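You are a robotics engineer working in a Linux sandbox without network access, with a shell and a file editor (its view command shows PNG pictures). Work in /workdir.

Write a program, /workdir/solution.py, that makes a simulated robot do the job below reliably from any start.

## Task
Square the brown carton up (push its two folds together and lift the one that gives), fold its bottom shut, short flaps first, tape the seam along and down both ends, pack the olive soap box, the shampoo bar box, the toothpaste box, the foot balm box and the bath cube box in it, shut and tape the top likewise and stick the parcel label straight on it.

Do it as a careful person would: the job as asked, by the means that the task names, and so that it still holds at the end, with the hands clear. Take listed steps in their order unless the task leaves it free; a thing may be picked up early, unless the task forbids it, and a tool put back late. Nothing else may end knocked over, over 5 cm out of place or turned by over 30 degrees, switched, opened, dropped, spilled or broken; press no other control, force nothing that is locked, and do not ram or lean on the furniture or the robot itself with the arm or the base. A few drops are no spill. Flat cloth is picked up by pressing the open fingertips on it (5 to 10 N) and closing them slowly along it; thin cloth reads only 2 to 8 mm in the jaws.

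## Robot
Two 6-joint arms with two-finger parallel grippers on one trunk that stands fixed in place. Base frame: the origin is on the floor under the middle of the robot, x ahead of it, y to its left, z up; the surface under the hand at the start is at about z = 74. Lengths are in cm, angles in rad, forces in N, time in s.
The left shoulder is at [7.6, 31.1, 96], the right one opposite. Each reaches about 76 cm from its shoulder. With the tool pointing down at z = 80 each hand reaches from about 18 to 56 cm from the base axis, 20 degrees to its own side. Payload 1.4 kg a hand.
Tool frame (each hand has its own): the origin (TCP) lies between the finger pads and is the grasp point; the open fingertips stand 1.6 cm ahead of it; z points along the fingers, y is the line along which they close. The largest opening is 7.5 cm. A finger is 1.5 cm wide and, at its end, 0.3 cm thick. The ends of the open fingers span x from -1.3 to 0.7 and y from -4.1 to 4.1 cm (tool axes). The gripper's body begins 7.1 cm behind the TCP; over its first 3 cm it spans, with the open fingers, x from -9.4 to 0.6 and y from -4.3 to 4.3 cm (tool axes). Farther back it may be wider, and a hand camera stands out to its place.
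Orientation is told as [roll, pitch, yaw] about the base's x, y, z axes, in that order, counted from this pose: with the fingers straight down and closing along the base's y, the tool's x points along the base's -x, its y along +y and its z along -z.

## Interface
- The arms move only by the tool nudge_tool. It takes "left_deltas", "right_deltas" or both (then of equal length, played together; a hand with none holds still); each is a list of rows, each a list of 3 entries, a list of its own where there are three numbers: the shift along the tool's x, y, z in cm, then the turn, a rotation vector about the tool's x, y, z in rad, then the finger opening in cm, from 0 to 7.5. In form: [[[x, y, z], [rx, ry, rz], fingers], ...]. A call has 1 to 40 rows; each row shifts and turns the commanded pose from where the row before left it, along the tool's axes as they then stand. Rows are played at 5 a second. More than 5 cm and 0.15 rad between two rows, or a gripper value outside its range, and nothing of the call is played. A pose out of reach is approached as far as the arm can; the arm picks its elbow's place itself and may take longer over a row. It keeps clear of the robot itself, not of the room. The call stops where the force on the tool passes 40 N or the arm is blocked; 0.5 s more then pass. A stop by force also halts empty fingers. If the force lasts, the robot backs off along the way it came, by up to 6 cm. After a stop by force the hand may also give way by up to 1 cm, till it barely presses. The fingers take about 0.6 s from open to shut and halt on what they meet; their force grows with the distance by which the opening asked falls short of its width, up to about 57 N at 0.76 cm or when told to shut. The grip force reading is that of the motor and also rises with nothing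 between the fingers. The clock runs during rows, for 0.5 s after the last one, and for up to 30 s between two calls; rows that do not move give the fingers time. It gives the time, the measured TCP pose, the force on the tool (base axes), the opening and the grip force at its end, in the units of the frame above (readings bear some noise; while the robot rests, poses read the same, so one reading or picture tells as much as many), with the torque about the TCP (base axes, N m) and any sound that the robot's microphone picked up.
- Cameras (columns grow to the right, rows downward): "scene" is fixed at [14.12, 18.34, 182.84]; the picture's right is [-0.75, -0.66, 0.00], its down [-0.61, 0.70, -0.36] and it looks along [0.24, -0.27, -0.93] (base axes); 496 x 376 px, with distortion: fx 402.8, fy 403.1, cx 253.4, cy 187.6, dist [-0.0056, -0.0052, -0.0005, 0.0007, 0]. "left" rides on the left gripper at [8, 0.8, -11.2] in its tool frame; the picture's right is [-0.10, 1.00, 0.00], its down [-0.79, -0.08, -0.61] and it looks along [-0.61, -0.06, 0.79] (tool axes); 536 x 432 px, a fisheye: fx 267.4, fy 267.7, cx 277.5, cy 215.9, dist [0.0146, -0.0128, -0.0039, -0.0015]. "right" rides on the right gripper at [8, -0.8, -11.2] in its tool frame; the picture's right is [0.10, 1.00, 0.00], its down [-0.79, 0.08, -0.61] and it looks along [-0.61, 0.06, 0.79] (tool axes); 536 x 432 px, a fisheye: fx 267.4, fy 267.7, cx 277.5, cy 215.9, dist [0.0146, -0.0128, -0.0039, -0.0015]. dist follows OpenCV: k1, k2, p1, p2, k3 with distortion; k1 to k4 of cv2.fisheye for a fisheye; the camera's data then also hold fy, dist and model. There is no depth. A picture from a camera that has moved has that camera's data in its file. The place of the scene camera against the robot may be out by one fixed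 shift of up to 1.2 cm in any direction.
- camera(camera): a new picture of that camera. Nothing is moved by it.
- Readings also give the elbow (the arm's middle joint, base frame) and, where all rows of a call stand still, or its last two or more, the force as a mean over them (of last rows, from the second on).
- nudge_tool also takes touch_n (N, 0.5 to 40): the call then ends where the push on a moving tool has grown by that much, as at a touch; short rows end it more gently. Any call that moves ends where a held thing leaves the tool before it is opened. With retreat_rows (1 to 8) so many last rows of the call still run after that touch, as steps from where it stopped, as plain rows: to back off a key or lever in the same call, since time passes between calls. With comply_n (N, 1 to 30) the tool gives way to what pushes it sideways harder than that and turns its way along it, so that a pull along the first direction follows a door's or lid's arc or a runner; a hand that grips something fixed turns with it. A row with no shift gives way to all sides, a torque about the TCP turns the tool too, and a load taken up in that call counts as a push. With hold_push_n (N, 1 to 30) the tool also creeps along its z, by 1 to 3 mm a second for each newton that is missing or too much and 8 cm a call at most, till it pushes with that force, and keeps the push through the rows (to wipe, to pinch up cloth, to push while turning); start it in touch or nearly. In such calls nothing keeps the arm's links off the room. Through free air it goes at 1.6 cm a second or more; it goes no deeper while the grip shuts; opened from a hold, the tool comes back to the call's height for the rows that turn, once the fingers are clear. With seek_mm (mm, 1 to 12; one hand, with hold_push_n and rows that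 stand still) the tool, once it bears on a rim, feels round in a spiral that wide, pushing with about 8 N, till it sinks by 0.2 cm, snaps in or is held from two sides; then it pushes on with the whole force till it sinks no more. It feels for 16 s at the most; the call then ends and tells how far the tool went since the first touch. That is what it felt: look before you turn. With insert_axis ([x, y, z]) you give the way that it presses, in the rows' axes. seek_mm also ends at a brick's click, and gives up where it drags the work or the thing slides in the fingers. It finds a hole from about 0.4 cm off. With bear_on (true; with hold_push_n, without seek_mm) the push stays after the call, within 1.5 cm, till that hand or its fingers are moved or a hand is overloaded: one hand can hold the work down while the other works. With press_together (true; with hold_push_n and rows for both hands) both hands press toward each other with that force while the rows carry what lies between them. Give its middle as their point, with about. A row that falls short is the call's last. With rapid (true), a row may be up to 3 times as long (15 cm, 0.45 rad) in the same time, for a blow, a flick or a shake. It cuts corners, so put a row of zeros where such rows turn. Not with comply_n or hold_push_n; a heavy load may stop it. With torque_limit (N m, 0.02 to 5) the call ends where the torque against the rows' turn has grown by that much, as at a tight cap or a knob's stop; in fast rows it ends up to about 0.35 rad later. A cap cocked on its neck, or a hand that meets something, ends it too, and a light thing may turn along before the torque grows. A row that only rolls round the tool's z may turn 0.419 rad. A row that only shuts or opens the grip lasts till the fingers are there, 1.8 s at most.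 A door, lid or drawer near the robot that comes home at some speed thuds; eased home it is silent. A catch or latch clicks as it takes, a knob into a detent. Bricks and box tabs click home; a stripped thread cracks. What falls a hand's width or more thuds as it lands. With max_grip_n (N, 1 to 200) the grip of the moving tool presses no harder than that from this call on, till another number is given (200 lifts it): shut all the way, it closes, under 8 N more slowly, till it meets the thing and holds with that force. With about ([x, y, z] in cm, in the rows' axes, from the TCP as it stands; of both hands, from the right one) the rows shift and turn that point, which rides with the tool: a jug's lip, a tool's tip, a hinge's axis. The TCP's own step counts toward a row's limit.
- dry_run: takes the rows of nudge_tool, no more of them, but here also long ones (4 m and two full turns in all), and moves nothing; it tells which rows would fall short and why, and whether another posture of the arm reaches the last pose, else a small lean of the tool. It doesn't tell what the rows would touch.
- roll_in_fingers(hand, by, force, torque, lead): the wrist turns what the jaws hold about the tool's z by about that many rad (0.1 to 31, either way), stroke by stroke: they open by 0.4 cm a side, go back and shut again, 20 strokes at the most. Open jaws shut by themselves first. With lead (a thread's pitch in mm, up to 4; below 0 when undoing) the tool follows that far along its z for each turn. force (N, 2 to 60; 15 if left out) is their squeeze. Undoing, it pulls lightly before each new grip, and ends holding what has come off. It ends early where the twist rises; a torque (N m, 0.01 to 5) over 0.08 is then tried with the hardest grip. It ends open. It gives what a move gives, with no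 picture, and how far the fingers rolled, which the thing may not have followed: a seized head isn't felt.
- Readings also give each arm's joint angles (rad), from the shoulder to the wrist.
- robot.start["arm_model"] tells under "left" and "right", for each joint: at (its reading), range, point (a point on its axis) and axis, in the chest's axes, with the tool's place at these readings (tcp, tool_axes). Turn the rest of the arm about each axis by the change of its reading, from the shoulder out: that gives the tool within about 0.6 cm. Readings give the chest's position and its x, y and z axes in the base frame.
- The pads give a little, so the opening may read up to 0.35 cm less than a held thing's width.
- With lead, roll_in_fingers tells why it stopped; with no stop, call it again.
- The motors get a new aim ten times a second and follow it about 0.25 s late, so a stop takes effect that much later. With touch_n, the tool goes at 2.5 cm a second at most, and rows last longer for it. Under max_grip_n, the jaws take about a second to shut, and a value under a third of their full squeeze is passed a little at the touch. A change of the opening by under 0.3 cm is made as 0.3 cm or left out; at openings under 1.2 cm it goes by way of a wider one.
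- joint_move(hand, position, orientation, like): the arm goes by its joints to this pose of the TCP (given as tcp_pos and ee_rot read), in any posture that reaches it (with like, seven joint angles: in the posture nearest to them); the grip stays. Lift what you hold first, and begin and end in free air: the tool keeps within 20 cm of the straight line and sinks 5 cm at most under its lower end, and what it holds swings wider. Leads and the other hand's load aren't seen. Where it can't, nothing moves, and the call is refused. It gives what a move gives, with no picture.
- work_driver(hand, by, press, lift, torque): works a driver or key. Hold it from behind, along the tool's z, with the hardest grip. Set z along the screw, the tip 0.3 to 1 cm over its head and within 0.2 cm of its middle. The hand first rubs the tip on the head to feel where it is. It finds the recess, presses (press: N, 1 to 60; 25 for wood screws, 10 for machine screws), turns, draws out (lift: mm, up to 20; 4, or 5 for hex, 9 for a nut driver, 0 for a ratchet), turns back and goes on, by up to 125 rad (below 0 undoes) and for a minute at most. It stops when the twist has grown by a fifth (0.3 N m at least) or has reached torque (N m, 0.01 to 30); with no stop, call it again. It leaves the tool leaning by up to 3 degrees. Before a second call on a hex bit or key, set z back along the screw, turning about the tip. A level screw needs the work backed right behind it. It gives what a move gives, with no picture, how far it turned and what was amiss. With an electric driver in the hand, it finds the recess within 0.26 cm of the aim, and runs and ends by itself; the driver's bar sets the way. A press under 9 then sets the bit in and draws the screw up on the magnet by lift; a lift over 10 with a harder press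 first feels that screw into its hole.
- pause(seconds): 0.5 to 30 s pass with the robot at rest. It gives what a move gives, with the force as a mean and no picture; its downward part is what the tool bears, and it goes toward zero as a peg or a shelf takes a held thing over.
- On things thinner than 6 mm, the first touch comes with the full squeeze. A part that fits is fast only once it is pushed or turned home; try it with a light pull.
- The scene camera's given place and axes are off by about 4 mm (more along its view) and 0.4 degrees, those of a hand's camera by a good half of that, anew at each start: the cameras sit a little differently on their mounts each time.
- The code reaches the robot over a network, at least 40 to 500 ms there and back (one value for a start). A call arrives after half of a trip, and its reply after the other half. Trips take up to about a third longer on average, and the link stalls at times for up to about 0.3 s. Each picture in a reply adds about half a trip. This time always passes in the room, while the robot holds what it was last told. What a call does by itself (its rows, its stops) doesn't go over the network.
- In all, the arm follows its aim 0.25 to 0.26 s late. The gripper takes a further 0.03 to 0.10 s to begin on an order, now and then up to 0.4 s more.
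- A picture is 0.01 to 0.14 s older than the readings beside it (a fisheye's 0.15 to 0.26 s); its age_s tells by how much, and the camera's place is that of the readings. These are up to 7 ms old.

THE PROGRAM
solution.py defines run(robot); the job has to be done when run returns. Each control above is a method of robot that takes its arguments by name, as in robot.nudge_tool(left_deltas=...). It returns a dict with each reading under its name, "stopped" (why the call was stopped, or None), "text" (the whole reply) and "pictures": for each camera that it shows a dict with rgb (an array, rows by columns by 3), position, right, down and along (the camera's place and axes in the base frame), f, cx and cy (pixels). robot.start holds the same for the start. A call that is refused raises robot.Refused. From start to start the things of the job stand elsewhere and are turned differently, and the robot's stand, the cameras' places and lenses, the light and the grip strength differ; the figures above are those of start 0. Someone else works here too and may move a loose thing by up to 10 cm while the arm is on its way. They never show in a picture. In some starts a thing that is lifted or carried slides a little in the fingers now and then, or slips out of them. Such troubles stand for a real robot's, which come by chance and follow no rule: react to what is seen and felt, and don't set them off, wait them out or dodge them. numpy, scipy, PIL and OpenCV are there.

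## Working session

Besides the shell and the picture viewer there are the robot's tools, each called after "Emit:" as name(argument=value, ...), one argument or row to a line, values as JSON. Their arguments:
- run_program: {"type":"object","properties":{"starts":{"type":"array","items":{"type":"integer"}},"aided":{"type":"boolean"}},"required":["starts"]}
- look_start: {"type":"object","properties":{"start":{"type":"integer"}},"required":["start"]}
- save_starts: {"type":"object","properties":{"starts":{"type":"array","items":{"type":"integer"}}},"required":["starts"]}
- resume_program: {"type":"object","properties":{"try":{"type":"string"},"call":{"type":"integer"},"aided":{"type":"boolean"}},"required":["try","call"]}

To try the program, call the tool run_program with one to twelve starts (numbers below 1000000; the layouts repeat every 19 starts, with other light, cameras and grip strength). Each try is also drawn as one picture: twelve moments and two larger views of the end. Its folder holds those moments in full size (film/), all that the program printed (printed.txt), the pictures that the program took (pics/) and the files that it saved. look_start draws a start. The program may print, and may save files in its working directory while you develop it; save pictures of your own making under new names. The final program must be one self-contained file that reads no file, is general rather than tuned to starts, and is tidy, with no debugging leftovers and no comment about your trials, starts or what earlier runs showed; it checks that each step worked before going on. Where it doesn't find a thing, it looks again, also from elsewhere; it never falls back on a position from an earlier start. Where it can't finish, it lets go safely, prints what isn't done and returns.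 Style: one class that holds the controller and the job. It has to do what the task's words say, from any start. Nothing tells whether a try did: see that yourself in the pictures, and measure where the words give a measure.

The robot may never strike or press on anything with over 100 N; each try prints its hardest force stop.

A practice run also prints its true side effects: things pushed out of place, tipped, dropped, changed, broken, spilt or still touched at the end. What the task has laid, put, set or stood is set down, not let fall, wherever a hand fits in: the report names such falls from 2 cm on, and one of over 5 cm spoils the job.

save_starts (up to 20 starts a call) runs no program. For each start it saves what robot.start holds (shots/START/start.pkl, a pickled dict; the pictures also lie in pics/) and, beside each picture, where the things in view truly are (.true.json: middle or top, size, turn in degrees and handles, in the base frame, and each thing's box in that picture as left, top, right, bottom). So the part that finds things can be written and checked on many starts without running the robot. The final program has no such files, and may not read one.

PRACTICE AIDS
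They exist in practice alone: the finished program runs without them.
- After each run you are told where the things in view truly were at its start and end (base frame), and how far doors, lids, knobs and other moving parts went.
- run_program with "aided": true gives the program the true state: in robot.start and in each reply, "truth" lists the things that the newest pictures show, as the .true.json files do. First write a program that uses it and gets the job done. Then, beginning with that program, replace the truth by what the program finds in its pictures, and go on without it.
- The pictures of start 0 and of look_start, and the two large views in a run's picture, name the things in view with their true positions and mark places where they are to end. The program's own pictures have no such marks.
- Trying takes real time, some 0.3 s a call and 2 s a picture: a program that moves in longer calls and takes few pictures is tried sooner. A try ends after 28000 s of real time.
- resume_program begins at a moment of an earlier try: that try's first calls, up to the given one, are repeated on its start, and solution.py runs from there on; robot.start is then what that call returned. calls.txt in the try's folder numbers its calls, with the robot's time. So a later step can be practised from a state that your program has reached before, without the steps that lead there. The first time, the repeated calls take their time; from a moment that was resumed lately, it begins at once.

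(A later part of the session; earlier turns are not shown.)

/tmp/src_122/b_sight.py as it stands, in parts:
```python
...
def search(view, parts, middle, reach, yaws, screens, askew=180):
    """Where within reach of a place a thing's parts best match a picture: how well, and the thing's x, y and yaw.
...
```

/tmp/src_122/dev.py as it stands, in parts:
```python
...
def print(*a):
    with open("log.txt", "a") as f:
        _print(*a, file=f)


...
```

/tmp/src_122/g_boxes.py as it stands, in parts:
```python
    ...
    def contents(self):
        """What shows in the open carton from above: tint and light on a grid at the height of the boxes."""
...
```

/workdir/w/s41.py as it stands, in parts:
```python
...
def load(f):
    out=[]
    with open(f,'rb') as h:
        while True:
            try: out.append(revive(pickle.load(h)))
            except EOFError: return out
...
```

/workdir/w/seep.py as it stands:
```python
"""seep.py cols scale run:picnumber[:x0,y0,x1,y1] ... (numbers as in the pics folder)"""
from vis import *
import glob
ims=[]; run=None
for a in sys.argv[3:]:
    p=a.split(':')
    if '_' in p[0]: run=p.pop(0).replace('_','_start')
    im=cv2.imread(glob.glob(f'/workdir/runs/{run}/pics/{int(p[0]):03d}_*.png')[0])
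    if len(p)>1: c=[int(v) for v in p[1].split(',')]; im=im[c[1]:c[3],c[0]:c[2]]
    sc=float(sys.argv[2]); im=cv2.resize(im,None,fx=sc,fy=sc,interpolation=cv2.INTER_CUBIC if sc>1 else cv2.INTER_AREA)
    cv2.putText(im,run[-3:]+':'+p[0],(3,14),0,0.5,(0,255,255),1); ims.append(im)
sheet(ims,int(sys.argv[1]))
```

View /workdir/w/m.png

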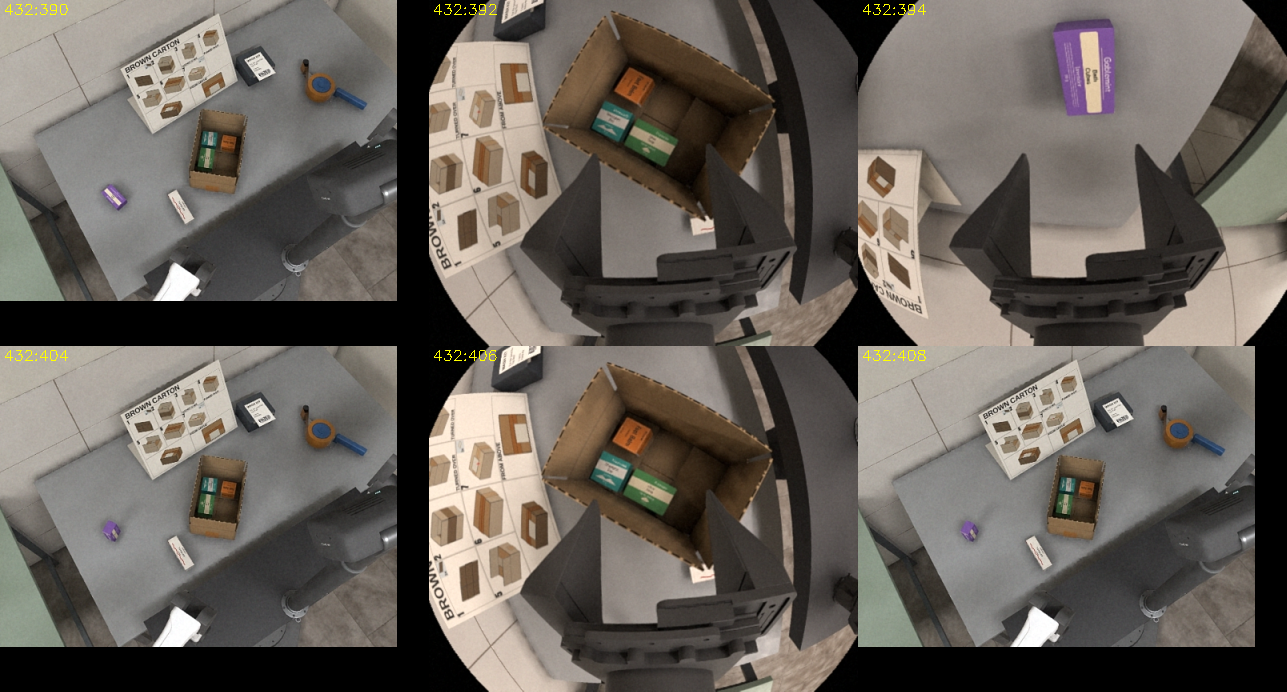

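```bash
cd /workdir; w/py seep.py 3 0.8 123_423:337 359 381 387 392 403
```

```text
(no output)
```

View /workdir/w/m.png

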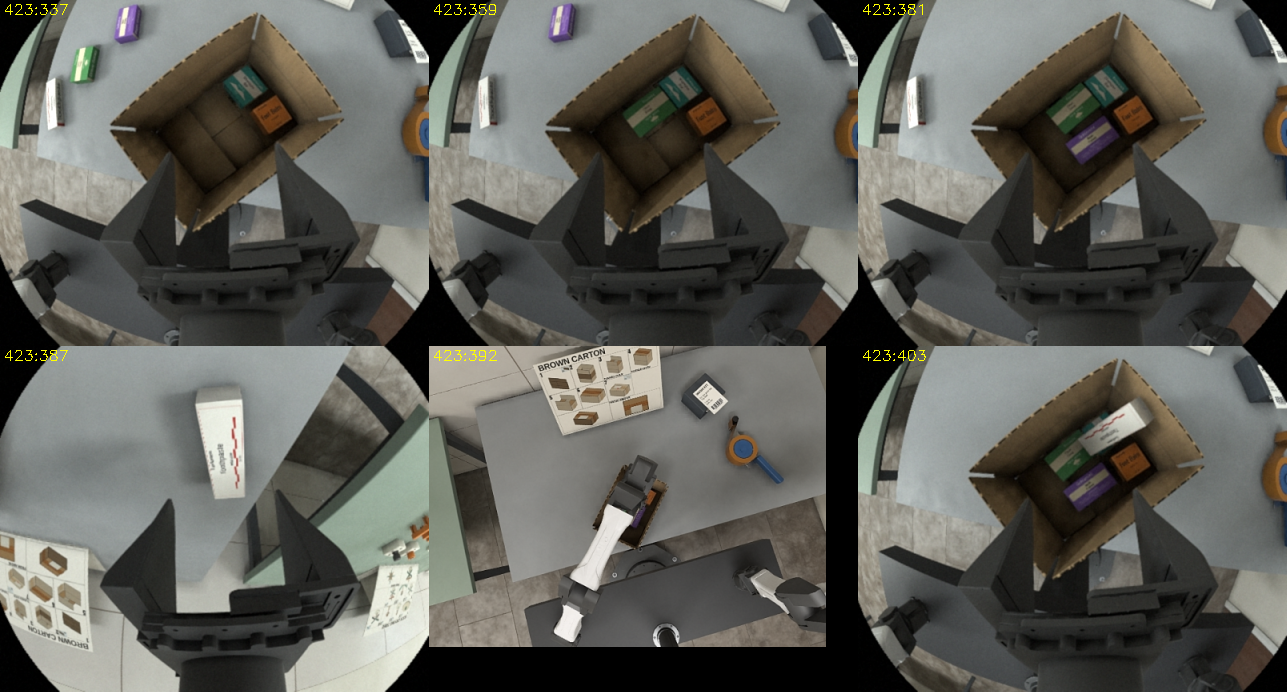

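```bash
cd /workdir; grep -n -A14 "def dbg_packed" src/dev.py; sed -n '/^== p4/,/^== p5/p' runs/119_start416/log.txt | cut -c1-250; grep -n "looks\|cartons" src/dev.py
```

```text
184:    def dbg_packed(self):
185-        self.truth("packed", "left"); self.true_boxes()
186-
187-    def nearest(self, hand, aim, names=("walls", "short flaps", "long flaps")):
188-        tool = self.tool_balls(hand, aim.gap)
189-        cen, rad = arm_balls(self.arms[hand], self.solved(hand, [aim])[0][0], tool)
190-        d, nm, k, i = min(((block_distance(b, cen) - rad).min(), nm, k, (block_distance(b, cen) - rad).argmin()) for nm in names for k, b in enumerate(self.blocks[nm]))
191-        return f"{d:.1f} {nm[0]}{k} {F(tool[i - 13][:3], 0) if i >= 13 else i}"
192-
193-    def true_boxes(self):
194-        top, d, n = self.seam()
195-        for t in self.robot.truth or []:
196-            p = np.array(t.get("centre", [999, 0, 0])) - top
197-            if t["name"] in BOXES and np.linalg.norm(p[:2]) < 14:
198-                print("       ", t["name"][:8], F([p @ d, p @ n, t["centre"][2] - TABLE]), "yaw", round(wrapped(t["yaw"] - bearing(d), 180)), "tilt", t["tilt"], t["foot_top_z"])
== p4 call 366 t=942
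   cpu 134
      top 1 (0.07 0.07)
   SEE[367] (39.6 0.1 79.3) yaw -42 sh 90 fl (1 3 0 1) agree 0.94 sup 0.83 (1.15) | err (0.2 -0.5) yaw 0.3 sh 0.1  [44.9, 6.7, 79.2] | exp (0.0 -0.0) -0 -0
   choose pack the toothpaste box [(-1.35, 'left', ((2, -20, 0), 0, 0))]
      clear ['0.9 l0 (-1 4 -6)', '0.9 l0 (-1 4 -6)', '0.9 l0 (-1 4 -6)', '1.8 l0 (-1 4 -4)', '3.2 l0 (-0 3 -2)', '5.3 l0 (0 3 1)'] tcp (-3.7 3.0 3.1)
   find[371h] toothpa 0.00/1.00/(-0.2) (51 27 82) err (0.0 0.4 -0.4)
  T373 picked toothpaste box wall=89 bbf=90 fbf=90 ftf=1 lbf=92 ltf=-1 rbf=92 ([44.9, 6.7, 79.2], -42.0, 90) 
       l: e=(-0.0 0.2 -0.4) f=(-0.6 -0.2 1.6) g=3.53 
      still (1.00 0.33)
  T381 set toothpaste box wall=89 bbf=90 fbf=90 ftf=1 lbf=92 rbf=92 ([44.9, 6.7, 79.2], -42.0, 90) 
       l: e=(0.0 0.4 -0.1) f=(-0.2 0.2 0.4) g=3.53 
      top 1 (0.08 0.08)
   SEE[385] (39.6 0.2 79.3) yaw -42 sh 90 fl (1 3 0 0) agree 0.94 sup 0.83 (1.14) | err (0.2 -0.5) yaw 0.4 sh 0.1  [44.9, 6.7, 79.2] | exp (0.0 -0.0) -0 -0
   changed 85.25
  T389 packed wall=0  ([44.9, 6.7, 79.2], -42.0, 90) 
        olive so (0.8 3.9 2.2) yaw 3 tilt 4 [74.4, 78.0]
        shampoo  (-7.1 4.3 2.3) yaw 89 tilt 1 [74.8, 77.9]
        toothpas (-2.9 3.9 5.4) yaw 1 tilt 0 [77.9, 80.9]
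        foot bal (-6.6 -2.9 2.7) yaw 89 tilt 1 [74.8, 78.5]
        bath cub (1.3 -2.5 2.3) yaw -1 tilt 4 [74.4, 78.2]
== p5 call 389 t=1006
135:        with open("looks.pkl", "ab") as f:
171:        with open("cartons.pkl", "ab") as f:
```

```bash
cd /workdir; cat > w/s55.py <<'E'
import glob,re,numpy as np
rows=[]
for d in sorted(glob.glob('/workdir/runs/1[01][0-9]_start*')):
    try: L=open(d+'/log.txt').read()
    except: continue
    m=re.search(r'== p4.*?== p5',L,re.S)
    if not m: continue
    s=m.group()
    g=re.findall(r'choose pack the toothpaste box \[(.*)\]',s); t=re.findall(r'toothpas \((\S+) (\S+) (\S+)\) yaw (\S+) tilt (\S+)',s)
    e=re.findall(r'SEE.*err \((\S+) (\S+)\)',s); ch=re.findall(r'changed (\S+)',s)
    f=re.findall(r'find\[\d+h\] toothpa.*err \((.*)\)',s)
    if t:
        ex,ey=map(float,e[-1]); dd=np.array([np.cos(np.radians(139)),np.sin(np.radians(139))])
        a=float(t[-1][0])+np.array([ex,ey])@dd
        rows.append(a)
        print(d[-12:],g[-1][-26:],t[-1],'true along %.1f'%a,ch,f[-1])
print(len(rows),np.mean(rows),np.std(rows),np.sort(rows).round(1))
E
python3 w/s55.py | cut -c1-170; sed -n 128,140p src/dev.py; sed -n 160,176p src/dev.py
```

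```text
101_start302 ', ((2, -35, -2.6), 0, 0)) ('-3.4', '3.4', '5.7', '-1', '0') true along -3.5 ['20.5'] -0.2 0.3 -0.3
101_start317 ', ((0, -35, -2.6), 0, 0)) ('-0.4', '3.6', '5.8', '0', '90') true along -1.0 ['24.75'] 2.6 -0.5 1.2
101_start329 eft', ((2, -20, 0), 0, 0)) ('-3.0', '3.2', '5.4', '0', '0') true along -2.9 ['27.5'] 0.1 0.0 -0.2
101_start333 eft', ((2, -20, 0), 0, 0)) ('-3.1', '3.5', '5.5', '-1', '0') true along -3.4 ['18.75'] -0.2 0.1 0.8
101_start336 ', ((0, -35, -2.6), 0, 0)) ('-3.5', '3.2', '5.2', '-1', '1') true along -4.1 ['22.5'] -0.1 0.0 0.7
101_start337 eft', ((2, -20, 0), 0, 0)) ('-3.1', '3.3', '5.5', '0', '0') true along -3.4 ['24.5'] 0.0 0.1 0.6
101_start339 eft', ((2, -20, 0), 0, 0)) ('-3.5', '3.5', '5.2', '0', '0') true along -3.0 ['12.25'] 0.3 0.2 -0.5
101_start341 eft', ((2, -20, 0), 0, 0)) ('-3.4', '3.2', '5.2', '0', '0') true along -3.7 ['67.75'] -0.1 0.2 0.4
101_start347 eft', ((2, -20, 0), 0, 0)) ('-3.4', '3.7', '5.6', '0', '0') true along -3.4 ['33.0'] -0.1 0.1 0.0
101_start349 eft', ((0, -20, 0), 0, 0)) ('-3.1', '3.4', '5.2', '-1', '0') true along -3.6 ['31.0'] -0.2 0.4 0.9
108_start350 eft', ((2, -20, 0), 0, 0)) ('-3.8', '3.2', '5.2', '0', '0') true along -4.2 ['29.5'] -0.2 0.2 0.5
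108_start355 eft', ((0, -25, 0), 0, 0)) ('-3.4', '3.4', '5.4', '0', '1') true along -3.6 ['13.0'] -0.1 0.1 0.8
108_start356 eft', ((2, -20, 0), 0, 0)) ('-3.4', '3.3', '5.3', '0', '0') true along -3.3 ['16.5'] -0.5 0.4 0.3
108_start358 eft', ((2, -25, 0), 4, 0)) ('-3.4', '3.7', '5.6', '2', '0') true along -3.2 ['5.75'] 0.1 0.3 0.1
108_start361 ', ((2, -50, -2.6), 0, 0)) ('-4.0', '3.4', '5.5', '-1', '0') true along -4.2 ['12.75'] -0.3 -0.0 -0.0
108_start362 eft', ((0, -20, 0), 0, 0)) ('-3.4', '3.4', '5.4', '0', '0') true along -3.8 ['28.25'] -0.1 -0.1 0.5
108_start363 eft', ((2, -25, 0), 0, 0)) ('-3.2', '3.9', '5.3', '1', '0') true along -3.3 ['15.5'] -0.2 0.1 0.6
108_start364 eft', ((2, -20, 0), 0, 0)) ('-3.1', '3.6', '5.5', '1', '0') true along -3.2 ['14.0'] -0.1 0.4 -0.1
109_start352 eft', ((2, -20, 0), 0, 0)) ('-3.6', '3.2', '5.2', '0', '0') true along -3.8 ['22.25'] -0.1 0.1 0.5
109_start357 eft', ((0, -20, 0), 0, 0)) ('-3.4', '2.8', '5.2', '-1', '0') true along -3.5 ['10.25'] -0.1 0.4 0.8
109_start365 eft', ((0, -20, 0), 0, 0)) ('-3.5', '3.3', '5.7', '0', '0') true along -3.6 ['25.75'] 0.1 0.3 -0.2
109_start367 eft', ((2, -20, 0), 0, 0)) ('-3.2', '3.3', '5.4', '1', '0') true along -3.5 ['17.0'] 0.2 0.1 -0.5
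109_start368 eft', ((0, -20, 0), 0, 0)) ('-3.0', '3.5', '5.4', '1', '0') true along -3.5 ['21.25'] 0.5 0.0 -0.4
109_start370 eft', ((2, -20, 0), 0, 0)) ('-3.3', '3.5', '5.4', '0', '0') true along -3.2 ['24.5'] -0.3 0.3 0.3
109_start372 eft', ((0, -20, 0), 0, 0)) ('-3.6', '3.4', '8.2', '0', '0') true along -3.6 ['0.0', '0.0', '39.5'] -0.2 0.3 0.5
109_start373 eft', ((0, -20, 0), 0, 0)) ('-3.7', '3.4', '5.3', '0', '1') true along -4.1 ['20.5'] -0.3 0.1 -0.2
109_start376 eft', ((0, -20, 0), 0, 0)) ('-2.5', '3.5', '6.0', '0', '90') true along -2.7 ['17.0'] 1.0 -0.3 -0.5
109_start378 eft', ((2, -25, 0), 0, 0)) ('-3.2', '3.4', '5.2', '1', '0') true along -3.8 ['27.75'] -0.1 0.2 -0.4
111_start380 ', ((2, -50, -2.6), 0, 0)) ('-3.8', '3.2', '5.5', '-2', '0') true along -3.7 ['70.5'] -0.1 0.0 -0.2
111_start381 eft', ((0, -20, 0), 0, 0)) ('-3.4', '3.5', '5.7', '0', '0') true along -3.5 ['77.5'] -0.2 0.1 1.2
111_start382 eft', ((2, -20, 0), 0, 0)) ('-3.5', '3.4', '5.2', '-1', '0') true along -3.8 ['112.0'] -0.1 0.1 0.3
111_start383 eft', ((2, -20, 0), 0, 0)) ('-3.4', '3.5', '5.5', '0', '0') true along -3.4 ['78.0'] -0.1 0.3 0.4
111_start384 eft', ((0, -20, 0), 0, 0)) ('-3.4', '3.2', '5.4', '1', '2') true along -3.6 ['69.25'] -0.2 0.2 0.5
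111_start385 eft', ((2, -25, 0), 0, 0)) ('-3.6', '3.6', '5.7', '-1', '1') true along -3.9 ['0.0', '73.0'] -0.5 0.3 0.6
111_start388 eft', ((2, -20, 0), 0, 0)) ('-3.5', '3.8', '5.5', '0', '0') true along -3.6 ['65.5'] -0.3 0.3 0.5
111_start389 eft', ((2, -20, 0), 0, 0)) ('-3.9', '3.4', '5.4', '0', '2') true along -4.0 ['0.0', '0.0', '71.5'] 0.0 0.3 -0.1
111_start390 eft', ((2, -20, 0), 0, 0)) ('-3.1', '3.7', '5.2', '1', '0') true along -3.3 ['78.0'] -0.1 0.1 0.5
119_start404 eft', ((2, -20, 0), 0, 0)) ('-3.4', '3.3', '5.2', '0', '0') true along -3.1 ['110.0'] -0.3 0.3 0.4
119_start407 eft', ((2, -20, 0), 0, 0)) ('-3.0', '3.8', '5.4', '0', '0') true along -2.9 ['71.75'] 0.1 0.1 -0.6
119_start412 eft', ((0, -25, 0), 0, 0)) ('-3.3', '3.4', '5.4', '-1', '0') true along -3.7 ['80.5'] 0.0 0.1 0.6
119_start413 eft', ((2, -20, 0), 0, 0)) ('-3.2', '3.5', '5.5', '0', '0') true along -3.4 ['65.75'] -0.4 0.3 0.9
119_start414 eft', ((0, -20, 0), 0, 0)) ('-3.4', '3.5', '5.2', '0', '0') true along -3.8 ['69.0'] 0.2 0.5 0.8
119_start415 eft', ((2, -20, 0), 0, 0)) ('-3.9', '3.5', '5.2', '0', '0') true along -3.5 ['60.75'] -0.2 0.3 0.6
119_start416 eft', ((2, -20, 0), 0, 0)) ('-2.9', '3.9', '5.4', '1', '0') true along -3.4 ['85.25'] 0.0 0.4 -0.4
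119_start417 eft', ((2, -20, 0), 0, 0)) ('-3.4', '3.3', '5.4', '0', '0') true along -3.5 ['87.5'] 0.1 0.2 -0.6
119_start418 ', ((2, -45, -2.6), 0, 0)) ('-3.3', '3.7', '5.3', '-1', '0') true along -3.7 ['65.5'] 0.0 0.1 -0.2
119_start419 eft', ((0, -20, 0), 0, 0)) ('-3.3', '3.8', '5.3', '0', '0') true along -3.6 ['71.25'] -0.3 -0.1 0.6
119_start420 eft', ((2, -20, 0), 0, 0)) ('-3.4', '3.6', '5.5', '1', '0') true along -3.2 ['85.75'] -0.0 0.1 -0.0
119_start421 eft', ((2, -20, 0), 0, 0)) ('-3.4', '3.5', '5.4', '0', '0') true along -3.8 ['71.5'] -0.2 0.3 -0.0
49 -3.483678361868899 0.4886350758946045 [-4.2 -4.2 -4.1 -4.1 -4.  -3.9 -3.8 -3.8 -3.8 -3.8 -3.8 -3.8 -3.7 -3.7
 -3.7 -3.7 -3.6 -3.6 -3.6 -3.6 -3.6 -3.6 -3.6 -3.5 -3.5 -3.5 -3.5 -3.5
 -3.5 -3.5 -3.4 -3.4 -3.4 -3.4 -3.4 -3.4 -3.3 -3.3 -3.3 -3.2 -3.2 -3.2
 -3.2 -3.1 -3.  -2.9 -2.9 -2.7 -1. ]
        for name, t in T.items():
            if name.endswith("flap") and (np.array(t["pivot"]) - tube.centre) @ tube.R[:, 2] > 0:
                flaps[int(np.argmin([np.linalg.norm(side_of(tube, k)[0] - t["pivot"]) for k in range(4)]))] = t["now"]
        return on_table(tube._replace(flaps=tuple(flaps)))

    def look(self, camera):
        view = super().look(camera)
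        with open("looks.pkl", "ab") as f:
            pickle.dump(plain((self.robot.n, camera, view._replace(tint=None, light=None), {h: self.read_joints(h) for h in SIDE}, self.arms, None, self.robot.truth, self.blocks, self.poses, self.held)), f)
        return view

    def true_of(self, name):
        T = {t["name"].replace("brown carton ", ""): t for t in self.robot.truth or []}
        c = T.get("brown carton", {})
        return " ".join(f"{''.join(w[0] for w in k.split())}={t['now']:.0f}" for k, t in T.items() if k.endswith("flap") and abs(t["now"]) > 0.6 and ("top" in k) == bool(self.carton.shut)) + f" {c.get('centre', '')}"

    def dbg_carton(self, view, E, t, support, agree, scores):
        true = None
        try:
            true = self.true_carton(t)
            err = f"err {F((t.centre - true.centre)[:2])} yaw {wrapped(bearing(t.R[:, 0]) - bearing(true.R[:, 0]), 180):.1f} sh {t.shear - true.shear:.1f} {self.flap_angles()}"
        except Exception as e:
            err = repr(e)
        print(f"   SEE[{self.robot.n}] {F(t.centre)} yaw {bearing(t.R[:, 0]):.0f} sh {t.shear:.0f} fl {F(t.flaps, 0)} agree {agree:.2f} sup {support:.2f} {F(scores, 2)} | {err} | exp {F((E.centre - t.centre)[:2])} {wrapped(bearing(E.R[:, 0]) - bearing(t.R[:, 0]), 180):.0f} {E.shear - t.shear:.0f}")
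        with open("cartons.pkl", "ab") as f:
            pickle.dump(plain((self.robot.n, view._replace(tint=None, light=None), E, t, true, self.blocks)), f)

    def dbg_label(self, what):
        top, d, n = self.seam()
        self.robot.camera(camera="scene" if what in ("over", "pressed", "left") else "right")
```

```bash
cd /workdir; cat w/off.py | head -60; grep -n "def sampled" -A12 src/b_sight.py; grep -n "def developed" -A26 src/b_sight.py; grep -n "^def stances" -A14 src/b_sight.py; grep -l "contents\|changed" w/s4*.py w/s5*.py
```

```text
"""offline harness: from off import *; c=dummy()"""
import glob, pickle, sys
exec("".join(open(p).read() for p in sorted(glob.glob('/workdir/src/[a-y]_*.py'))) + open('/workdir/src/dev.py').read())
class Fake:
    Refused = RuntimeError
    def __init__(s, start=0): s.start = pickle.load(open(f'/workdir/shots/{start}/start.pkl','rb'))
print = _print
def dummy(start=0):
    c = Dev(Counting(Fake(start), 0))
    for h in SIDE: c.aim[h] = Aim(*chain(AS_READ[h], PARKED)[2:], 0.0, np.zeros(3), TIP)
    return c
60:def sampled(image, pixels, outside=0.0):
61-    return ndimage.map_coordinates(image, np.moveaxis(pixels[..., ::-1], -1, 0), order=1, cval=outside)
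62-
63-
64-def likeness(view, colour):
65-    """How much each pixel has of a colour, from 0 to 1."""
66-    if colour == "white":
67-        return np.clip((view.light - 0.05) / 0.3, 0, 1) * (np.abs(view.tint).max(-1) < 0.22)
68-    if colour == "pale":
69-        steps, size = np.uint8(np.clip(60 * view.light + 180, 0, 255)), 161 if view.lens[3] else 45
70-        around = np.maximum(cv2.medianBlur(steps, size), cv2.morphologyEx(steps, cv2.MORPH_OPEN, np.ones((size // 2,) * 2)))
71-        shade = np.clip(((np.float32(steps) - around) / 60 - 0.05) / 0.25, 0, 1) * (np.abs(view.tint).max(-1) < 0.16)
72-        return cv2.morphologyEx(shade, cv2.MORPH_CLOSE, np.ones((size // 30 * 2 + 1,) * 2))
11:def developed(picture, balls):
12-    logs = np.log(cv2.GaussianBlur(np.asarray(picture["rgb"], np.float32), (0, 0), 0.6) + 6)
13-    tint, light = logs[..., [0, 2]] - logs[..., [1]], logs.mean(-1)
14-    u, _, v = np.linalg.svd(np.column_stack([picture[axis] for axis in ("right", "down", "along")]))
15-    lens = (np.array([picture["f"], picture.get("fy", picture["f"])]), np.array([picture["cx"], picture["cy"]]),
16-            np.array(picture.get("dist", np.zeros(5)), float), picture.get("model") == "fisheye")
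17-    view = View(tint, light, np.array(picture["position"], float), u @ v, lens, balls)
18-    pale = (light > 3.9) & (np.abs(tint - [0.05, -0.07]).max(-1) < 0.16)
19-    if not lens[3]:
20-        pale &= shadow_of(view, [level_block(48, -12, TABLE, (56, 120, 0))]) > 0
21-    counts, reds, blues = np.histogram2d(*tint[pale].T, bins=60, range=[[-0.3, 0.3]] * 2)
22-    red, blue = np.unravel_index(ndimage.gaussian_filter(counts, 1.5).argmax(), counts.shape)
23-    tint -= np.array([reds[red], blues[blue]], np.float32) + 0.005
24-    grey = pale & (np.abs(tint).max(-1) < 0.04)
25-    return view._replace(tint=tint, light=light - (np.median(light[grey]) if grey.any() else 4.8))
26-
27-
28-def through_lens(lens, local):
29-    """The pixels of points that are given in the camera's axes."""
30-    focal, centre, k, fisheye = lens
31-    if fisheye:
32-        r = np.hypot(local[..., 0], local[..., 1]) + 1e-9
33-        angle = np.minimum(np.arctan2(r, local[..., 2]), 1.35)
34-        return local[..., :2] * (angle * np.polyval([*k[3::-1], 1], angle ** 2) / r)[..., None] * focal + centre
35-    x, y = (np.clip(local[..., axis] / np.maximum(local[..., 2], 1e-3), -1.5, 1.5) for axis in (0, 1))
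36-    rr = x * x + y * y
37-    stretch = 1 + rr * (k[0] + rr * (k[1] + rr * k[4])) + 2 * k[2] * y + 2 * k[3] * x
190:def stances(name):
191-    """How a thing may have come to rest: a box's length, width and height, or how far the gun has rolled."""
192-    if name not in BOXES or name == "toothpaste box":
193-        return list(GUN_RESTS) if name == "gun" else [BOXES.get(name)]
194-    long, wide, thick = BOXES[name]
195-    return [(long, wide, thick), (long, thick, wide), (wide, thick, long)][:2 + (long > 6)]
196-
197-
198-def rolled(blocks, roll):
199-    """Parts of the gun as they lie when it rests rolled so far round its handle, which is then gripped behind the plate."""
200-    (pitch, rise), grip = GUN_RESTS[roll or 0], np.array([*GUN_GRIP[:2], 76.9])
201-    R = turned([0, -1, 0], pitch) @ turned(AHEAD, roll or 0)
202-    return [Block(grip + rise * UP + R @ (block.centre - grip + 1.5 * bool(roll) * AHEAD), R @ block.R, block.half) for block in blocks]
203-
204-
w/s41.py
w/s42.py
w/s55.py
```

```bash
cd /workdir; cat w/s42.py | head -50; grep -n "^TINTS" -A5 src/b_sight.py; sed -n 72,82p src/b_sight.py; grep -n "^def looks_of" -A22 src/b_sight.py; grep -n "def load_looks\|def looks" -A14 w/*.py | head -40
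```

```text
import pickle,numpy as np
from scipy import ndimage
data=pickle.load(open('/tmp/contents.pkl','rb'))
res={}
for run,name,ch,a,b in data:
    d=np.linalg.norm(a-b,axis=-1)
    old=ndimage.binary_opening(d>.2,iterations=2).sum()/4
    g=ndimage.gaussian_filter(np.minimum(d,0.4),2)
    u=ndimage.uniform_filter(np.float32(d>.15),(7,11))
    res.setdefault((name if ch else 'none'),[]).append((old,(g>.2).sum()/4,g.max(),u.max()))
for k,v in res.items():
    v=np.array(v); print(k,len(v),'min',v.min(0).round(2),'med',np.median(v,0).round(2),'max',v.max(0).round(2))
6:TINTS = {"card": (0.21, -0.32), "tape": (0.42, -0.60), "handle": (-0.30, 0.32), "olive soap box": (-0.38, -0.41),
7-         "shampoo bar box": (-0.44, -0.04), "foot balm box": (0.52, -0.70), "bath cube box": (0.26, 0.47)}
8-SHEET = Block(np.array([8.6, 0.0, 86.1]), turned([0, 1, 0], 35.6), np.array([0.1, 21.0, 14.85]))  # the leaflet
9-
10-
11-def developed(picture, balls):
        return cv2.morphologyEx(shade, cv2.MORPH_CLOSE, np.ones((size // 30 * 2 + 1,) * 2))
    if colour == "print":
        paper = np.float32(likeness(view, "white"))
        sheet = cv2.morphologyEx(paper, cv2.MORPH_CLOSE, cv2.getStructuringElement(cv2.MORPH_ELLIPSE, (21, 21)))
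        return sheet * np.clip(cv2.GaussianBlur(sheet - paper, (0, 0), 12) / 0.08 - 0.6, 0, 1)
    if colour == "dark":
        return np.clip((-0.3 - view.light) / 0.5, 0, 1)
    tint = np.array(TINTS[colour], np.float32)
    share = view.tint @ tint / (tint @ tint)
    astray = np.abs(view.tint @ [-tint[1], tint[0]]) / (tint @ tint) / np.maximum(share, 0.5)
    return np.clip(1.25 * share - 0.15, 0, 1) * np.clip(2.2 - 4 * astray, 0, 1)
205:def looks_of(name, size=None):
206-    """A thing's parts by colour, from the lowest up, as it lies at the origin."""
207-    if name == "toothpaste box":
208-        return [("pale", [level_block(0, 0, TABLE + BOXES[name][2], (*BOXES[name][:2], 0.02))])]
209-    if name in BOXES:
210-        return [(name, bulk_of(name, size))]
211-    if name == "gun":
212-        roll, hub = ([level_block(3.7, 1.05, z, (wide, 0.27 * wide, high), yaw) for yaw in range(0, 180, 30)]
213-                     for wide, z, high in ((10.4, 76.9, 4.9), (6.9, 79.4, 0.1)))
214-        handle = [level_block(-8.9, -1.66, 76.9, size) for size in ((12.8, 2.2, 2.5), (12.8, 1.4, 3.3))]
215-        return [("handle", rolled(handle, size)), ("tape", rolled(roll, size))] + [("handle", hub)] * (not size)
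216-    if name == "feeder":
217-        return [("dark", [level_block(2.6, 0, 77.7, (11.8, 12, 7.4))]), ("white", [level_block(0, 0, 81.5, LABEL)])]
218-    if name == "label":
219-        return [("white", [level_block(0, 0, TABLE + 2 * HINGE[1] + CARD, LABEL)])]
220-    if name == "leaflet":
221-        return [("print", [SHEET])]
222-    return [("card", [level_block(0, 0, 74.5, (39, 26, 1.0))])]
223-
224-
225-def bulk_of(name, size=None):
226-    """The room that a thing takes up, as it lies at the origin."""
227-    if name in BOXES:
w/e41.py:2:def looks(c):
w/e41.py-3-    rng = np.random.default_rng(3)
w/e41.py-4-    for hand in SIDE:
w/e41.py-5-        n = 0
w/e41.py-6-        for _ in range(600):
w/e41.py-7-            R = tilted(rng.choice([0, 180]) + rng.uniform(-40, 40), rng.uniform(0, 55), rng.uniform(-20, 20), heading(-20 * SIDE[hand]))
w/e41.py-8-            name = rng.choice(list(BOXES) if hand == "left" else ["gun", "flat", "feeder"])
w/e41.py-9-            aim = c.before(Aim(np.array([*c.poses[name][:2], 79.0 + 4 * (name == "feeder")]), R, 7.5), 1.5)
w/e41.py-10-            reach, clear = c.rate(hand, [aim])
w/e41.py-11-            if reach < 0.05 or clear < 2.5: continue
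w/e41.py-12-            c.travel(**{hand: aim}, rest=2); c.look(hand); n += 1
w/e41.py-13-            if n == 8: break
w/e41.py-14-        c.park(hand)
w/e41.py-15-
w/e41.py-16-def run(robot):
--
w/ed110.py:28:sub('b_sight.py','''def looks_of(name, size=None):
w/ed110.py-29-''','''def rolled(blocks, roll):
w/ed110.py-30-    """Parts of the gun as they lie when it rests rolled so far round its handle."""
w/ed110.py-31-    (pitch, rise), grip = GUN_RESTS[roll or 0], np.array([*GUN_GRIP[:2], 76.9])
w/ed110.py-32-    R = turned([0, -1, 0], pitch) @ turned(AHEAD, roll or 0)
w/ed110.py-33-    return [Block(grip + rise * UP + R @ (block.centre - grip), R @ block.R, block.half) for block in blocks]
w/ed110.py-34-
w/ed110.py-35-
w/ed110.py:36:def looks_of(name, size=None):
w/ed110.py-37-''')
w/ed110.py-38-sub('b_sight.py','''        return [("handle", handle), ("tape", roll), ("handle", hub)]
w/ed110.py-39-''','''        return [("handle", rolled(handle, size)), ("tape", rolled(roll, size))] + [("handle", hub)] * (not size)
w/ed110.py-40-''')
w/ed110.py-41-sub('b_sight.py','''    nose = [level_block(11.5, -3.6, 76.9, (7.6, 4.0, 5.8), -20)] if name == "gun" else []
w/ed110.py-42-    return [block for _, blocks in looks_of(name) for block in blocks][:8] + nose
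w/ed110.py-43-''','''    nose = rolled([level_block(11.5, -3.6, 76.9, (7.6, 4.0, 5.8), -20)], size) if name == "gun" else []
w/ed110.py-44-    return [block for _, blocks in looks_of(name, size) for block in blocks][:8] + nose
w/ed110.py-45-''')
w/ed110.py-46-sub('d_see.py','        size = size or self.sizes.get(name)\n','        size = self.sizes.get(name) if size is None else size\n')
w/ed110.py-47-sub('d_see.py','stances(name)[:3 if self.tries else 1]','stances(name)[:4 if self.tries else 1]')
w/ed110.py-48-sub('i_gun.py','''        if not 1.8 < self.opening("right") < 2.6 + abs(roll) / 30:
w/ed110.py-49-''','''        if not 1.8 < self.opening("right") < 2.6 + abs(roll) / 30 + self.sizes["gun"] % 180 / 70:
w/ed110.py-50-''')
--
```

```bash
cd /workdir; cat w/s41.py
```

```text
from vis import *
from off import _print
import re
def load(f):
    out=[]
    with open(f,'rb') as h:
        while True:
            try: out.append(revive(pickle.load(h)))
            except EOFError: return out
data=[]
for d in sorted(glob.glob('/workdir/runs/10[89]_*')):
    run=os.path.basename(d); log=open(d+'/log.txt').read()
    if 'changed' not in log: continue
    looks={l[0]:l for l in load(d+'/looks.pkl')}; cart={c[0]:c[3] for c in load(d+'/cartons.pkl')}
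    lines=log.split('\n'); sees=[]; stage=None
    def cont(n):
        t=on_table(cart[n]); dd=t.R[:,0]*np.sign(t.R[1,0]); top=t.centre+(HINGE[1]+CARD/2)*UP; ac=np.cross(dd,UP)
        m=[k for k in looks if n<k<=n+3 and looks[k][1]=='left']
        if not m: return None
        v=looks[m[0]][2]; p=pic(pic_of(run,m[0])); dv=developed(p,v.balls); v=v._replace(tint=dv.tint,light=dv.light)
        al,asd=np.meshgrid(np.arange(-10.5,10.6,.5),np.arange(-7,7.1,.5))
        px=project(v,top-7*UP+al[...,None]*dd+asd[...,None]*ac)
        return np.stack([sampled(l,px) for l in (v.tint[...,0],v.tint[...,1],.4*v.light)],-1)
    name=None
    for l in lines:
        if m:=re.match(r'   SEE\[(\d+)',l): sees.append(int(m.group(1)))
        if m:=re.match(r'   choose pack the (\w+)',l): name=m.group(1)
        if l.startswith('   changed'):
            a,b=cont(sees[-2]),cont(sees[-1])
            if a is not None and b is not None: data.append((run,name,float(l.split()[1]),a,b))
pickle.dump(data,open('/tmp/contents.pkl','wb')); _print(len(data))
```

```bash
cd /workdir; sed -i "s#glob.glob('/workdir/runs/10\[89\]_\*')#glob.glob('/workdir/runs/10[89]_*')+glob.glob('/workdir/runs/11[19]_*')#" w/s41.py; w/py s41.py
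cat > w/s56.py <<'E'
import pickle,numpy as np,itertools
from scipy import ndimage
data=pickle.load(open('/tmp/contents.pkl','rb'))
def mask(a,b): return ndimage.gaussian_filter(np.minimum(np.linalg.norm(a-b,axis=-1),0.4),2)>0.2
def best(a,b):
    return min((mask(ndimage.shift(a,(*s,0),order=0,mode="nearest"),b) for s in itertools.product(range(-4,5),repeat=2)),key=np.sum)
res={}
al=np.arange(-10.5,10.6,.5)
for i,(run,name,ch,a,b) in enumerate(data):
    m0,m=mask(a,b),best(a,b)
    lab,n=ndimage.label(m0); big=lab==np.argmax(np.bincount(lab.ravel())[1:])+1 if n else m0
    cols=np.flatnonzero(big.any(0))
    real=m0.sum()>40
    res.setdefault(name if real else 'none',[]).append((m0.sum(),m.sum(),al[cols[0]] if n else 0,al[cols[-1]] if n else 0))
    if not real or m.sum()<70: print(run,name,ch,m0.sum(),m.sum())
    if i and data[i-1][0]==run:
        p=data[i-1][4]; s=ndimage.shift(a,(2,3,0),order=0,mode="nearest")
        res.setdefault('null',[]).append((mask(p,a).sum(),best(p,a).sum(),mask(p,s).sum(),best(p,s).sum()))
for k,v in res.items():
    v=np.array(v); print(k,len(v),'min',v.min(0),'5%',np.percentile(v,5,0),'med',np.median(v,0),'95%',np.percentile(v,95,0),'max',v.max(0))
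E
python3 w/s56.py
```

```text
233
108_start350 olive 0.0 0 0
109_start338 shampoo 0.0 0 0
109_start338 shampoo 0.0 1 0
109_start338 shampoo 0.0 0 0
109_start338 shampoo 0.0 0 0
109_start338 shampoo 0.0 0 0
109_start367 shampoo 0.0 0 0
109_start367 foot 0.0 0 0
109_start367 bath 0.0 0 0
109_start368 bath 0.0 0 0
109_start372 toothpaste 0.0 0 0
109_start372 toothpaste 0.0 0 0
109_start376 olive 0.0 0 0
111_start383 olive 0.0 0 0
111_start384 bath 0.0 0 0
111_start385 toothpaste 0.0 0 0
111_start387 foot 0.0 0 0
111_start387 foot 0.0 0 0
111_start387 foot 0.0 0 0
111_start387 foot 0.0 0 0
111_start387 foot 0.0 0 0
111_start389 olive 0.0 0 0
111_start389 toothpaste 0.0 0 0
111_start389 toothpaste 0.0 0 0
111_start395 foot 0.0 0 0
111_start395 foot 0.0 0 0
111_start395 foot 0.0 0 0
111_start395 foot 0.0 0 0
111_start395 foot 0.0 0 0
119_start417 shampoo 0.0 0 0
shampoo 42 min [170.  166.  -10.5  -4.5] 5% [172.   167.05 -10.5   -4.5 ] med [186.5 185.  -10.5  -4. ] 95% [208.95  206.85  -10.5    -3.525] max [212.  209.  -10.5  -3. ]
foot 41 min [157.  157.  -10.5  -5. ] 5% [162.  162.  -10.5  -5. ] med [202.  199.  -10.5  -4. ] 95% [239.  218.  -10.5  -3.5] max [301.  239.  -10.5  -3. ]
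null 190 min [ 0  0 24  0] 5% [  0.   0. 243.   0.] med [  0.   0. 582.   0.] 95% [   0.     0.  1040.2    6. ] max [   6    6 1082   40]
none 30 min [0. 0. 0. 0.] 5% [0. 0. 0. 0.] med [0. 0. 0. 0.] 95% [0. 0. 0. 0.] max [ 1.   0.  10.5 10.5]
olive 40 min [213.  213.  -10.5  -2.5] 5% [236.95  236.95  -10.5     4.975] med [273.5 270.5  -4.5   5.5] 95% [578.3   342.95   -4.      9.025] max [685.  407.   -4.   10.5]
bath 40 min [256.  256.  -10.5   5. ] 5% [262.8   262.8   -10.5     5.475] med [316. 295.  -5.   6.] 95% [846.55 400.15  -4.     6.5 ] max [907.  453.   -4.   10.5]
toothpaste 40 min [243.  243.  -10.5   2. ] 5% [261.1 261.1 -10.5   2. ] med [285.5 285.5 -10.5   3. ] 95% [354.5   343.35  -10.5     4.025] max [448.  377.  -10.5   4.5]
```

```bash
cd /workdir; grep -v '#dbg' src/d_see.py | sed -n 140,330p
```

```text
        def worth(hand, q):
            centres, radii = arm_balls(self.arms[hand], q, hand_balls(7.5))
            return in_sight(view._replace(balls=np.column_stack([centres, radii + 2.5])), grid).sum() + 3 * q[0] - 15 * q[1]

        postures = [PARKED + [-swing, stoop, -0.36 * stoop, 0, 0, 0] for swing in (0, 0.35, 0.7, 1.05) for stoop in (0, 0.55)]
        for hand in SIDE:
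            self.parked[hand] = max(postures, key=functools.partial(worth, hand))

    def survey(self):
        """Finds all things, and how the arms and the scene camera are out."""
        self.choose_parking()
        self.park()
        view = self.look("scene")
        names = ("leaflet", "feeder", "gun", "flat", *BOXES)
        missing = [name for name in names if not self.find(name, view)]
        if "flat" in missing:
            self.locate("flat", view)
        shift = np.zeros(3)
        for hand in SIDE:
            shift[:2] += self.calibrate(hand, [name for name in names if name not in missing and name != "leaflet"]) / 2
            self.park(hand)
        self.shift_scene(shift)
        view = self.look("scene")
        for name in names[1:]:
            self.locate(name, view)
        beyond = self.poses["gun"][:2] + 22 * unit(self.poses["gun"][:2] - self.poses["flat"][:2])
        self.table = table_outline(view, [pose[:2] for pose in (*self.poses.values(), beyond)],
                                   self.poses.get("leaflet", [None])[-1])
        grid = np.array([(x, y, TABLE + 1.5) for x in np.arange(22, 71, 2.5) for y in np.arange(-5, 56, 2.5)])
        self.spots = grid[in_sight(view, grid, [PLATE])]

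    def shift_scene(self, shift):
        """Takes the scene camera, and all that was measured against it, to be out by so much."""
        self.scene_shift = self.scene_shift + shift
        for hand in SIDE:
            self.arms[hand] = self.arms[hand]._replace(shoulder=self.arms[hand].shoulder - shift)
            self.aim[hand] = self.aim[hand]._replace(p=self.aim[hand].p - shift)
        for name, pose in self.poses.items():
            self.set_pose(name, pose - shift)

    def calibrate(self, hand, names):
        """Looks at the things in several postures, and works out how the arm differs from its readings.
        Gives how far from its place the scene camera shows the arm's foot."""
        parts = [(colour, block) for name in names if name != "flat" for colour, blocks in looks_of(name)
                 for block in moved(blocks, *self.poses[name])] + [("card", block) for block in panels(self.carton)]
        colours, blocks = zip(*parts)
        side, sightings, errors = SIDE[hand], [], np.zeros(12)

        def arm_with(values):
            """The arm for errors that are counted in their usual sizes. Its tool is near to where it is read."""
            offsets = np.radians([0, 0.4, 0.6, 0, 0, 0] + values[:6] * [0.8, 0.6, 0.6, 3.5, 1.7, 1.7])
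            astray = chain(AS_READ[hand], WORKING + offsets)[2] - chain(AS_READ[hand], WORKING)[2]
            return Arm(side, SHOULDERS[hand] - astray + values[6:9] * [0.9, 1.0, 0.3], offsets, 0.25 * values[9:])

        def misses(values):
            arm, (q, seen_p, seen_R, weights) = arm_with(values), map(np.array, zip(*sightings))
            p, R = chain(arm, q)[2:]
            off = np.hstack([p + R @ arm.eye - seen_p, np.degrees(rotvec(R @ np.swapaxes(seen_R, 1, 2)))])
            off = np.einsum("nij,nj->ni", weights, off)
            return np.append(values, off / (1 + dot(off, off)[:, None] / 16) ** 0.4)

        middle = np.array([*self.carton.centre[:2], TABLE]) + [0, 6 * side, 0]
        for *like, x, y, far in SIGHTINGS:
            if not self.look_at(hand, middle + [x, side * y, 0], far, like):
                continue
            view, (p, R) = self.look(hand), self.pose(hand)
            p = p + R @ self.arms[hand].eye

            def model(values):
                twist, tcp = cv2.Rodrigues(np.radians(values[3:]))[0], p + values[:3]
                balls = np.column_stack([tcp + (view.balls[:, :3] - p) @ twist.T, view.balls[:, 3]])
                return view._replace(position=tcp + twist @ (view.position - p), R=twist @ view.R, balls=balls), blocks

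            fit = fit_edges(model, colours, np.zeros(6), [1.0] * 3 + [3.5] * 3, [PLATE], folds=0.3, rounds=7)
            if fit.support > 0.6 and fit.count > 80:
                spread = fit.covariance + np.diag([0.12] * 3 + [0.25] * 3) ** 2
                sightings.append((self.read_joints(hand), p + fit.values[:3],
                                  cv2.Rodrigues(np.radians(fit.values[3:]))[0] @ R, np.linalg.inv(np.linalg.cholesky(spread))))
                errors, q = least_squares(misses, errors).x, self.joints(hand)
                self.arms[hand] = arm_with(errors)
                self.aim[hand] = Aim(*chain(self.arms[hand], q)[2:], self.aim[hand].gap, np.zeros(3), TIP)
        if len(sightings) < 4:
            raise Trouble(f"the {hand} hand's camera does not show the things as they are expected")
        return errors[6:8] * [0.9, 1.0]

    def carton_evidence(self):
        """A new picture of the scene camera, what may hide the carton in it, and where it shows the carton."""
        view, screens = self.look("scene"), self.screens(*CARTON, "toothpaste box")
        boxes = [block for name in (*BOXES, "label") if name not in self.packed for block in self.blocks.get(name, ())]
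        evidence = card_evidence(view, screens + boxes)
        if self.carton.shut:
            evidence[ndimage.binary_fill_holes(evidence > 0) & (evidence < 0)] = 0
        return view, screens, evidence

    def approach(self, **aims):
        """Takes hands to the carton, and makes sure that it is still there."""
        self.travel(**aims)
        view, _, evidence = self.carton_evidence()
        here, (best, tube) = match_carton(view, evidence, self.carton, 1.5)[0], match_carton(view, evidence, self.carton, 12)
        if best > 1.15 * here + 300 and np.linalg.norm(tube.centre - self.carton.centre) > 3:
            raise Trouble("the carton has been moved")

    def see_carton(self, *others):
        """Finds the carton about where it is taken to be or farther off, as it is taken to be or in another shape.
        Its flaps show too poorly from above to be judged by the picture. Gives the picture."""
        self.park()
        view, screens, evidence = self.carton_evidence()
        found, expected = [], self.carton
        for turns, reach, doubt in ((range(-12, 13, 4), 6, 0.0), (range(-90, 90, 6), 25, 0.03)):
            for shape in (expected, *others):
                tube, support = self.fit_carton(view, evidence, screens, shape, turns, reach)
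                agreement = self.carton_agrees(view, evidence, tube)
                odd = max(shape.flaps) < 30 and not self.top_agrees(view, tube)
                unlikely = 0.02 * (shape is not expected) + 0.12 * (shape.R[:2, 2] @ expected.R[:2, 2] < -0.5)
                found.append((agreement + 0.25 * support - doubt - unlikely - 0.2 * odd, agreement, support, tube))
            score, agreement, support, tube = max(found, key=lambda f: f[0])
            if agreement > 0.88 and support > 0.6 and score > 1.02:
                break
        if agreement < 0.68:
            raise Trouble("the carton is not in a shape that can be made out")
        self.note(on_table(tube._replace(flaps=expected.flaps)))
        return view

    @staticmethod
    def carton_agrees(view, evidence, tube):
        """The share of the carton's picture, as seen or as modelled, in which the two agree."""
        mask = shadow_of(view, panels(tube)) > 0
        regions = ndimage.label(ndimage.binary_opening(evidence > 0.1))[0]
        seen = np.isin(regions, regions[mask]) & (regions > 0)
        hull = cv2.fillConvexPoly(np.uint8(mask), cv2.convexHull(np.int32(project(view, corners(panels(tube))))), 1)
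        seen &= mask | (hull == 0)
        mask &= evidence != 0
        return (mask & seen).sum() / max((mask | seen).sum(), 1)

    @staticmethod
    def top_agrees(view, tube):
        """Whether the carton's top shows what it should: a plain wall, the taped bottom or the way in."""
        blocks, upright = panels(tube), round(tube.R[2, 2])
        middle = tube.centre if upright else max(blocks[:4], key=lambda wall: wall.centre[2]).centre
        along, aside = np.meshgrid(np.arange(-8, 8.1), np.arange(-4, 4.1))
        pixels = project(view, [*middle[:2], corners(blocks)[:, 2].max()] + along[..., None] * tube.R[:, 0]
                         + aside[..., None] * np.cross(UP, tube.R[:, 0]))
        tan, light = sampled(view.tint @ unit(TINTS["tape"]), pixels), sampled(view.light, pixels)
        tape, card = (tan > 0.62) & (light > -0.7), (tan > 0.2) & (light > -0.38)
        shown = 1 if np.mean(tape | card) < 0.7 else -1 if tape.mean() > 0.15 else 0
        return shown == upright

    @staticmethod
    def fit_carton(view, evidence, screens, shape, turns, reach):
        """The best fit of the carton, turned by any of these angles and shifted by up to `reach`, and its support."""
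        def changed(tube, x=0.0, y=0.0, turn=0.0, shear=0.0, *bends):
            return on_table(tube._replace(centre=tube.centre + [x, y, 0], R=turned(UP, turn) @ tube.R, shear=tube.shear + shear,
                                          flaps=tuple(np.add(tube.flaps, bends or 0))))

        loose = not shape.shut and max(shape.flaps) < 60
        shears = [s for s in range(-24, 25, 8) if 0 < shape.shear + s < 140] if loose else [0]
        _, tube = max((match_carton(view, evidence, changed(shape, 0, 0, turn, shear), reach)
                       for turn in turns for shear in shears), key=lambda found: found[0])
        for scale in (1.0, 0.5):
            spread = scale * np.array([0.6, 0.6, 3.0, 5.0 if loose else 2.5 - 2.4 * tube.shut, *[12.0] * 4])
            fit = fit_edges(lambda v: (view, panels(changed(tube, *v))), ["card"] * 12, np.zeros(8), spread, screens, rounds=3)
            tube = changed(tube, *fit.values)
        return tube, fit.support
```

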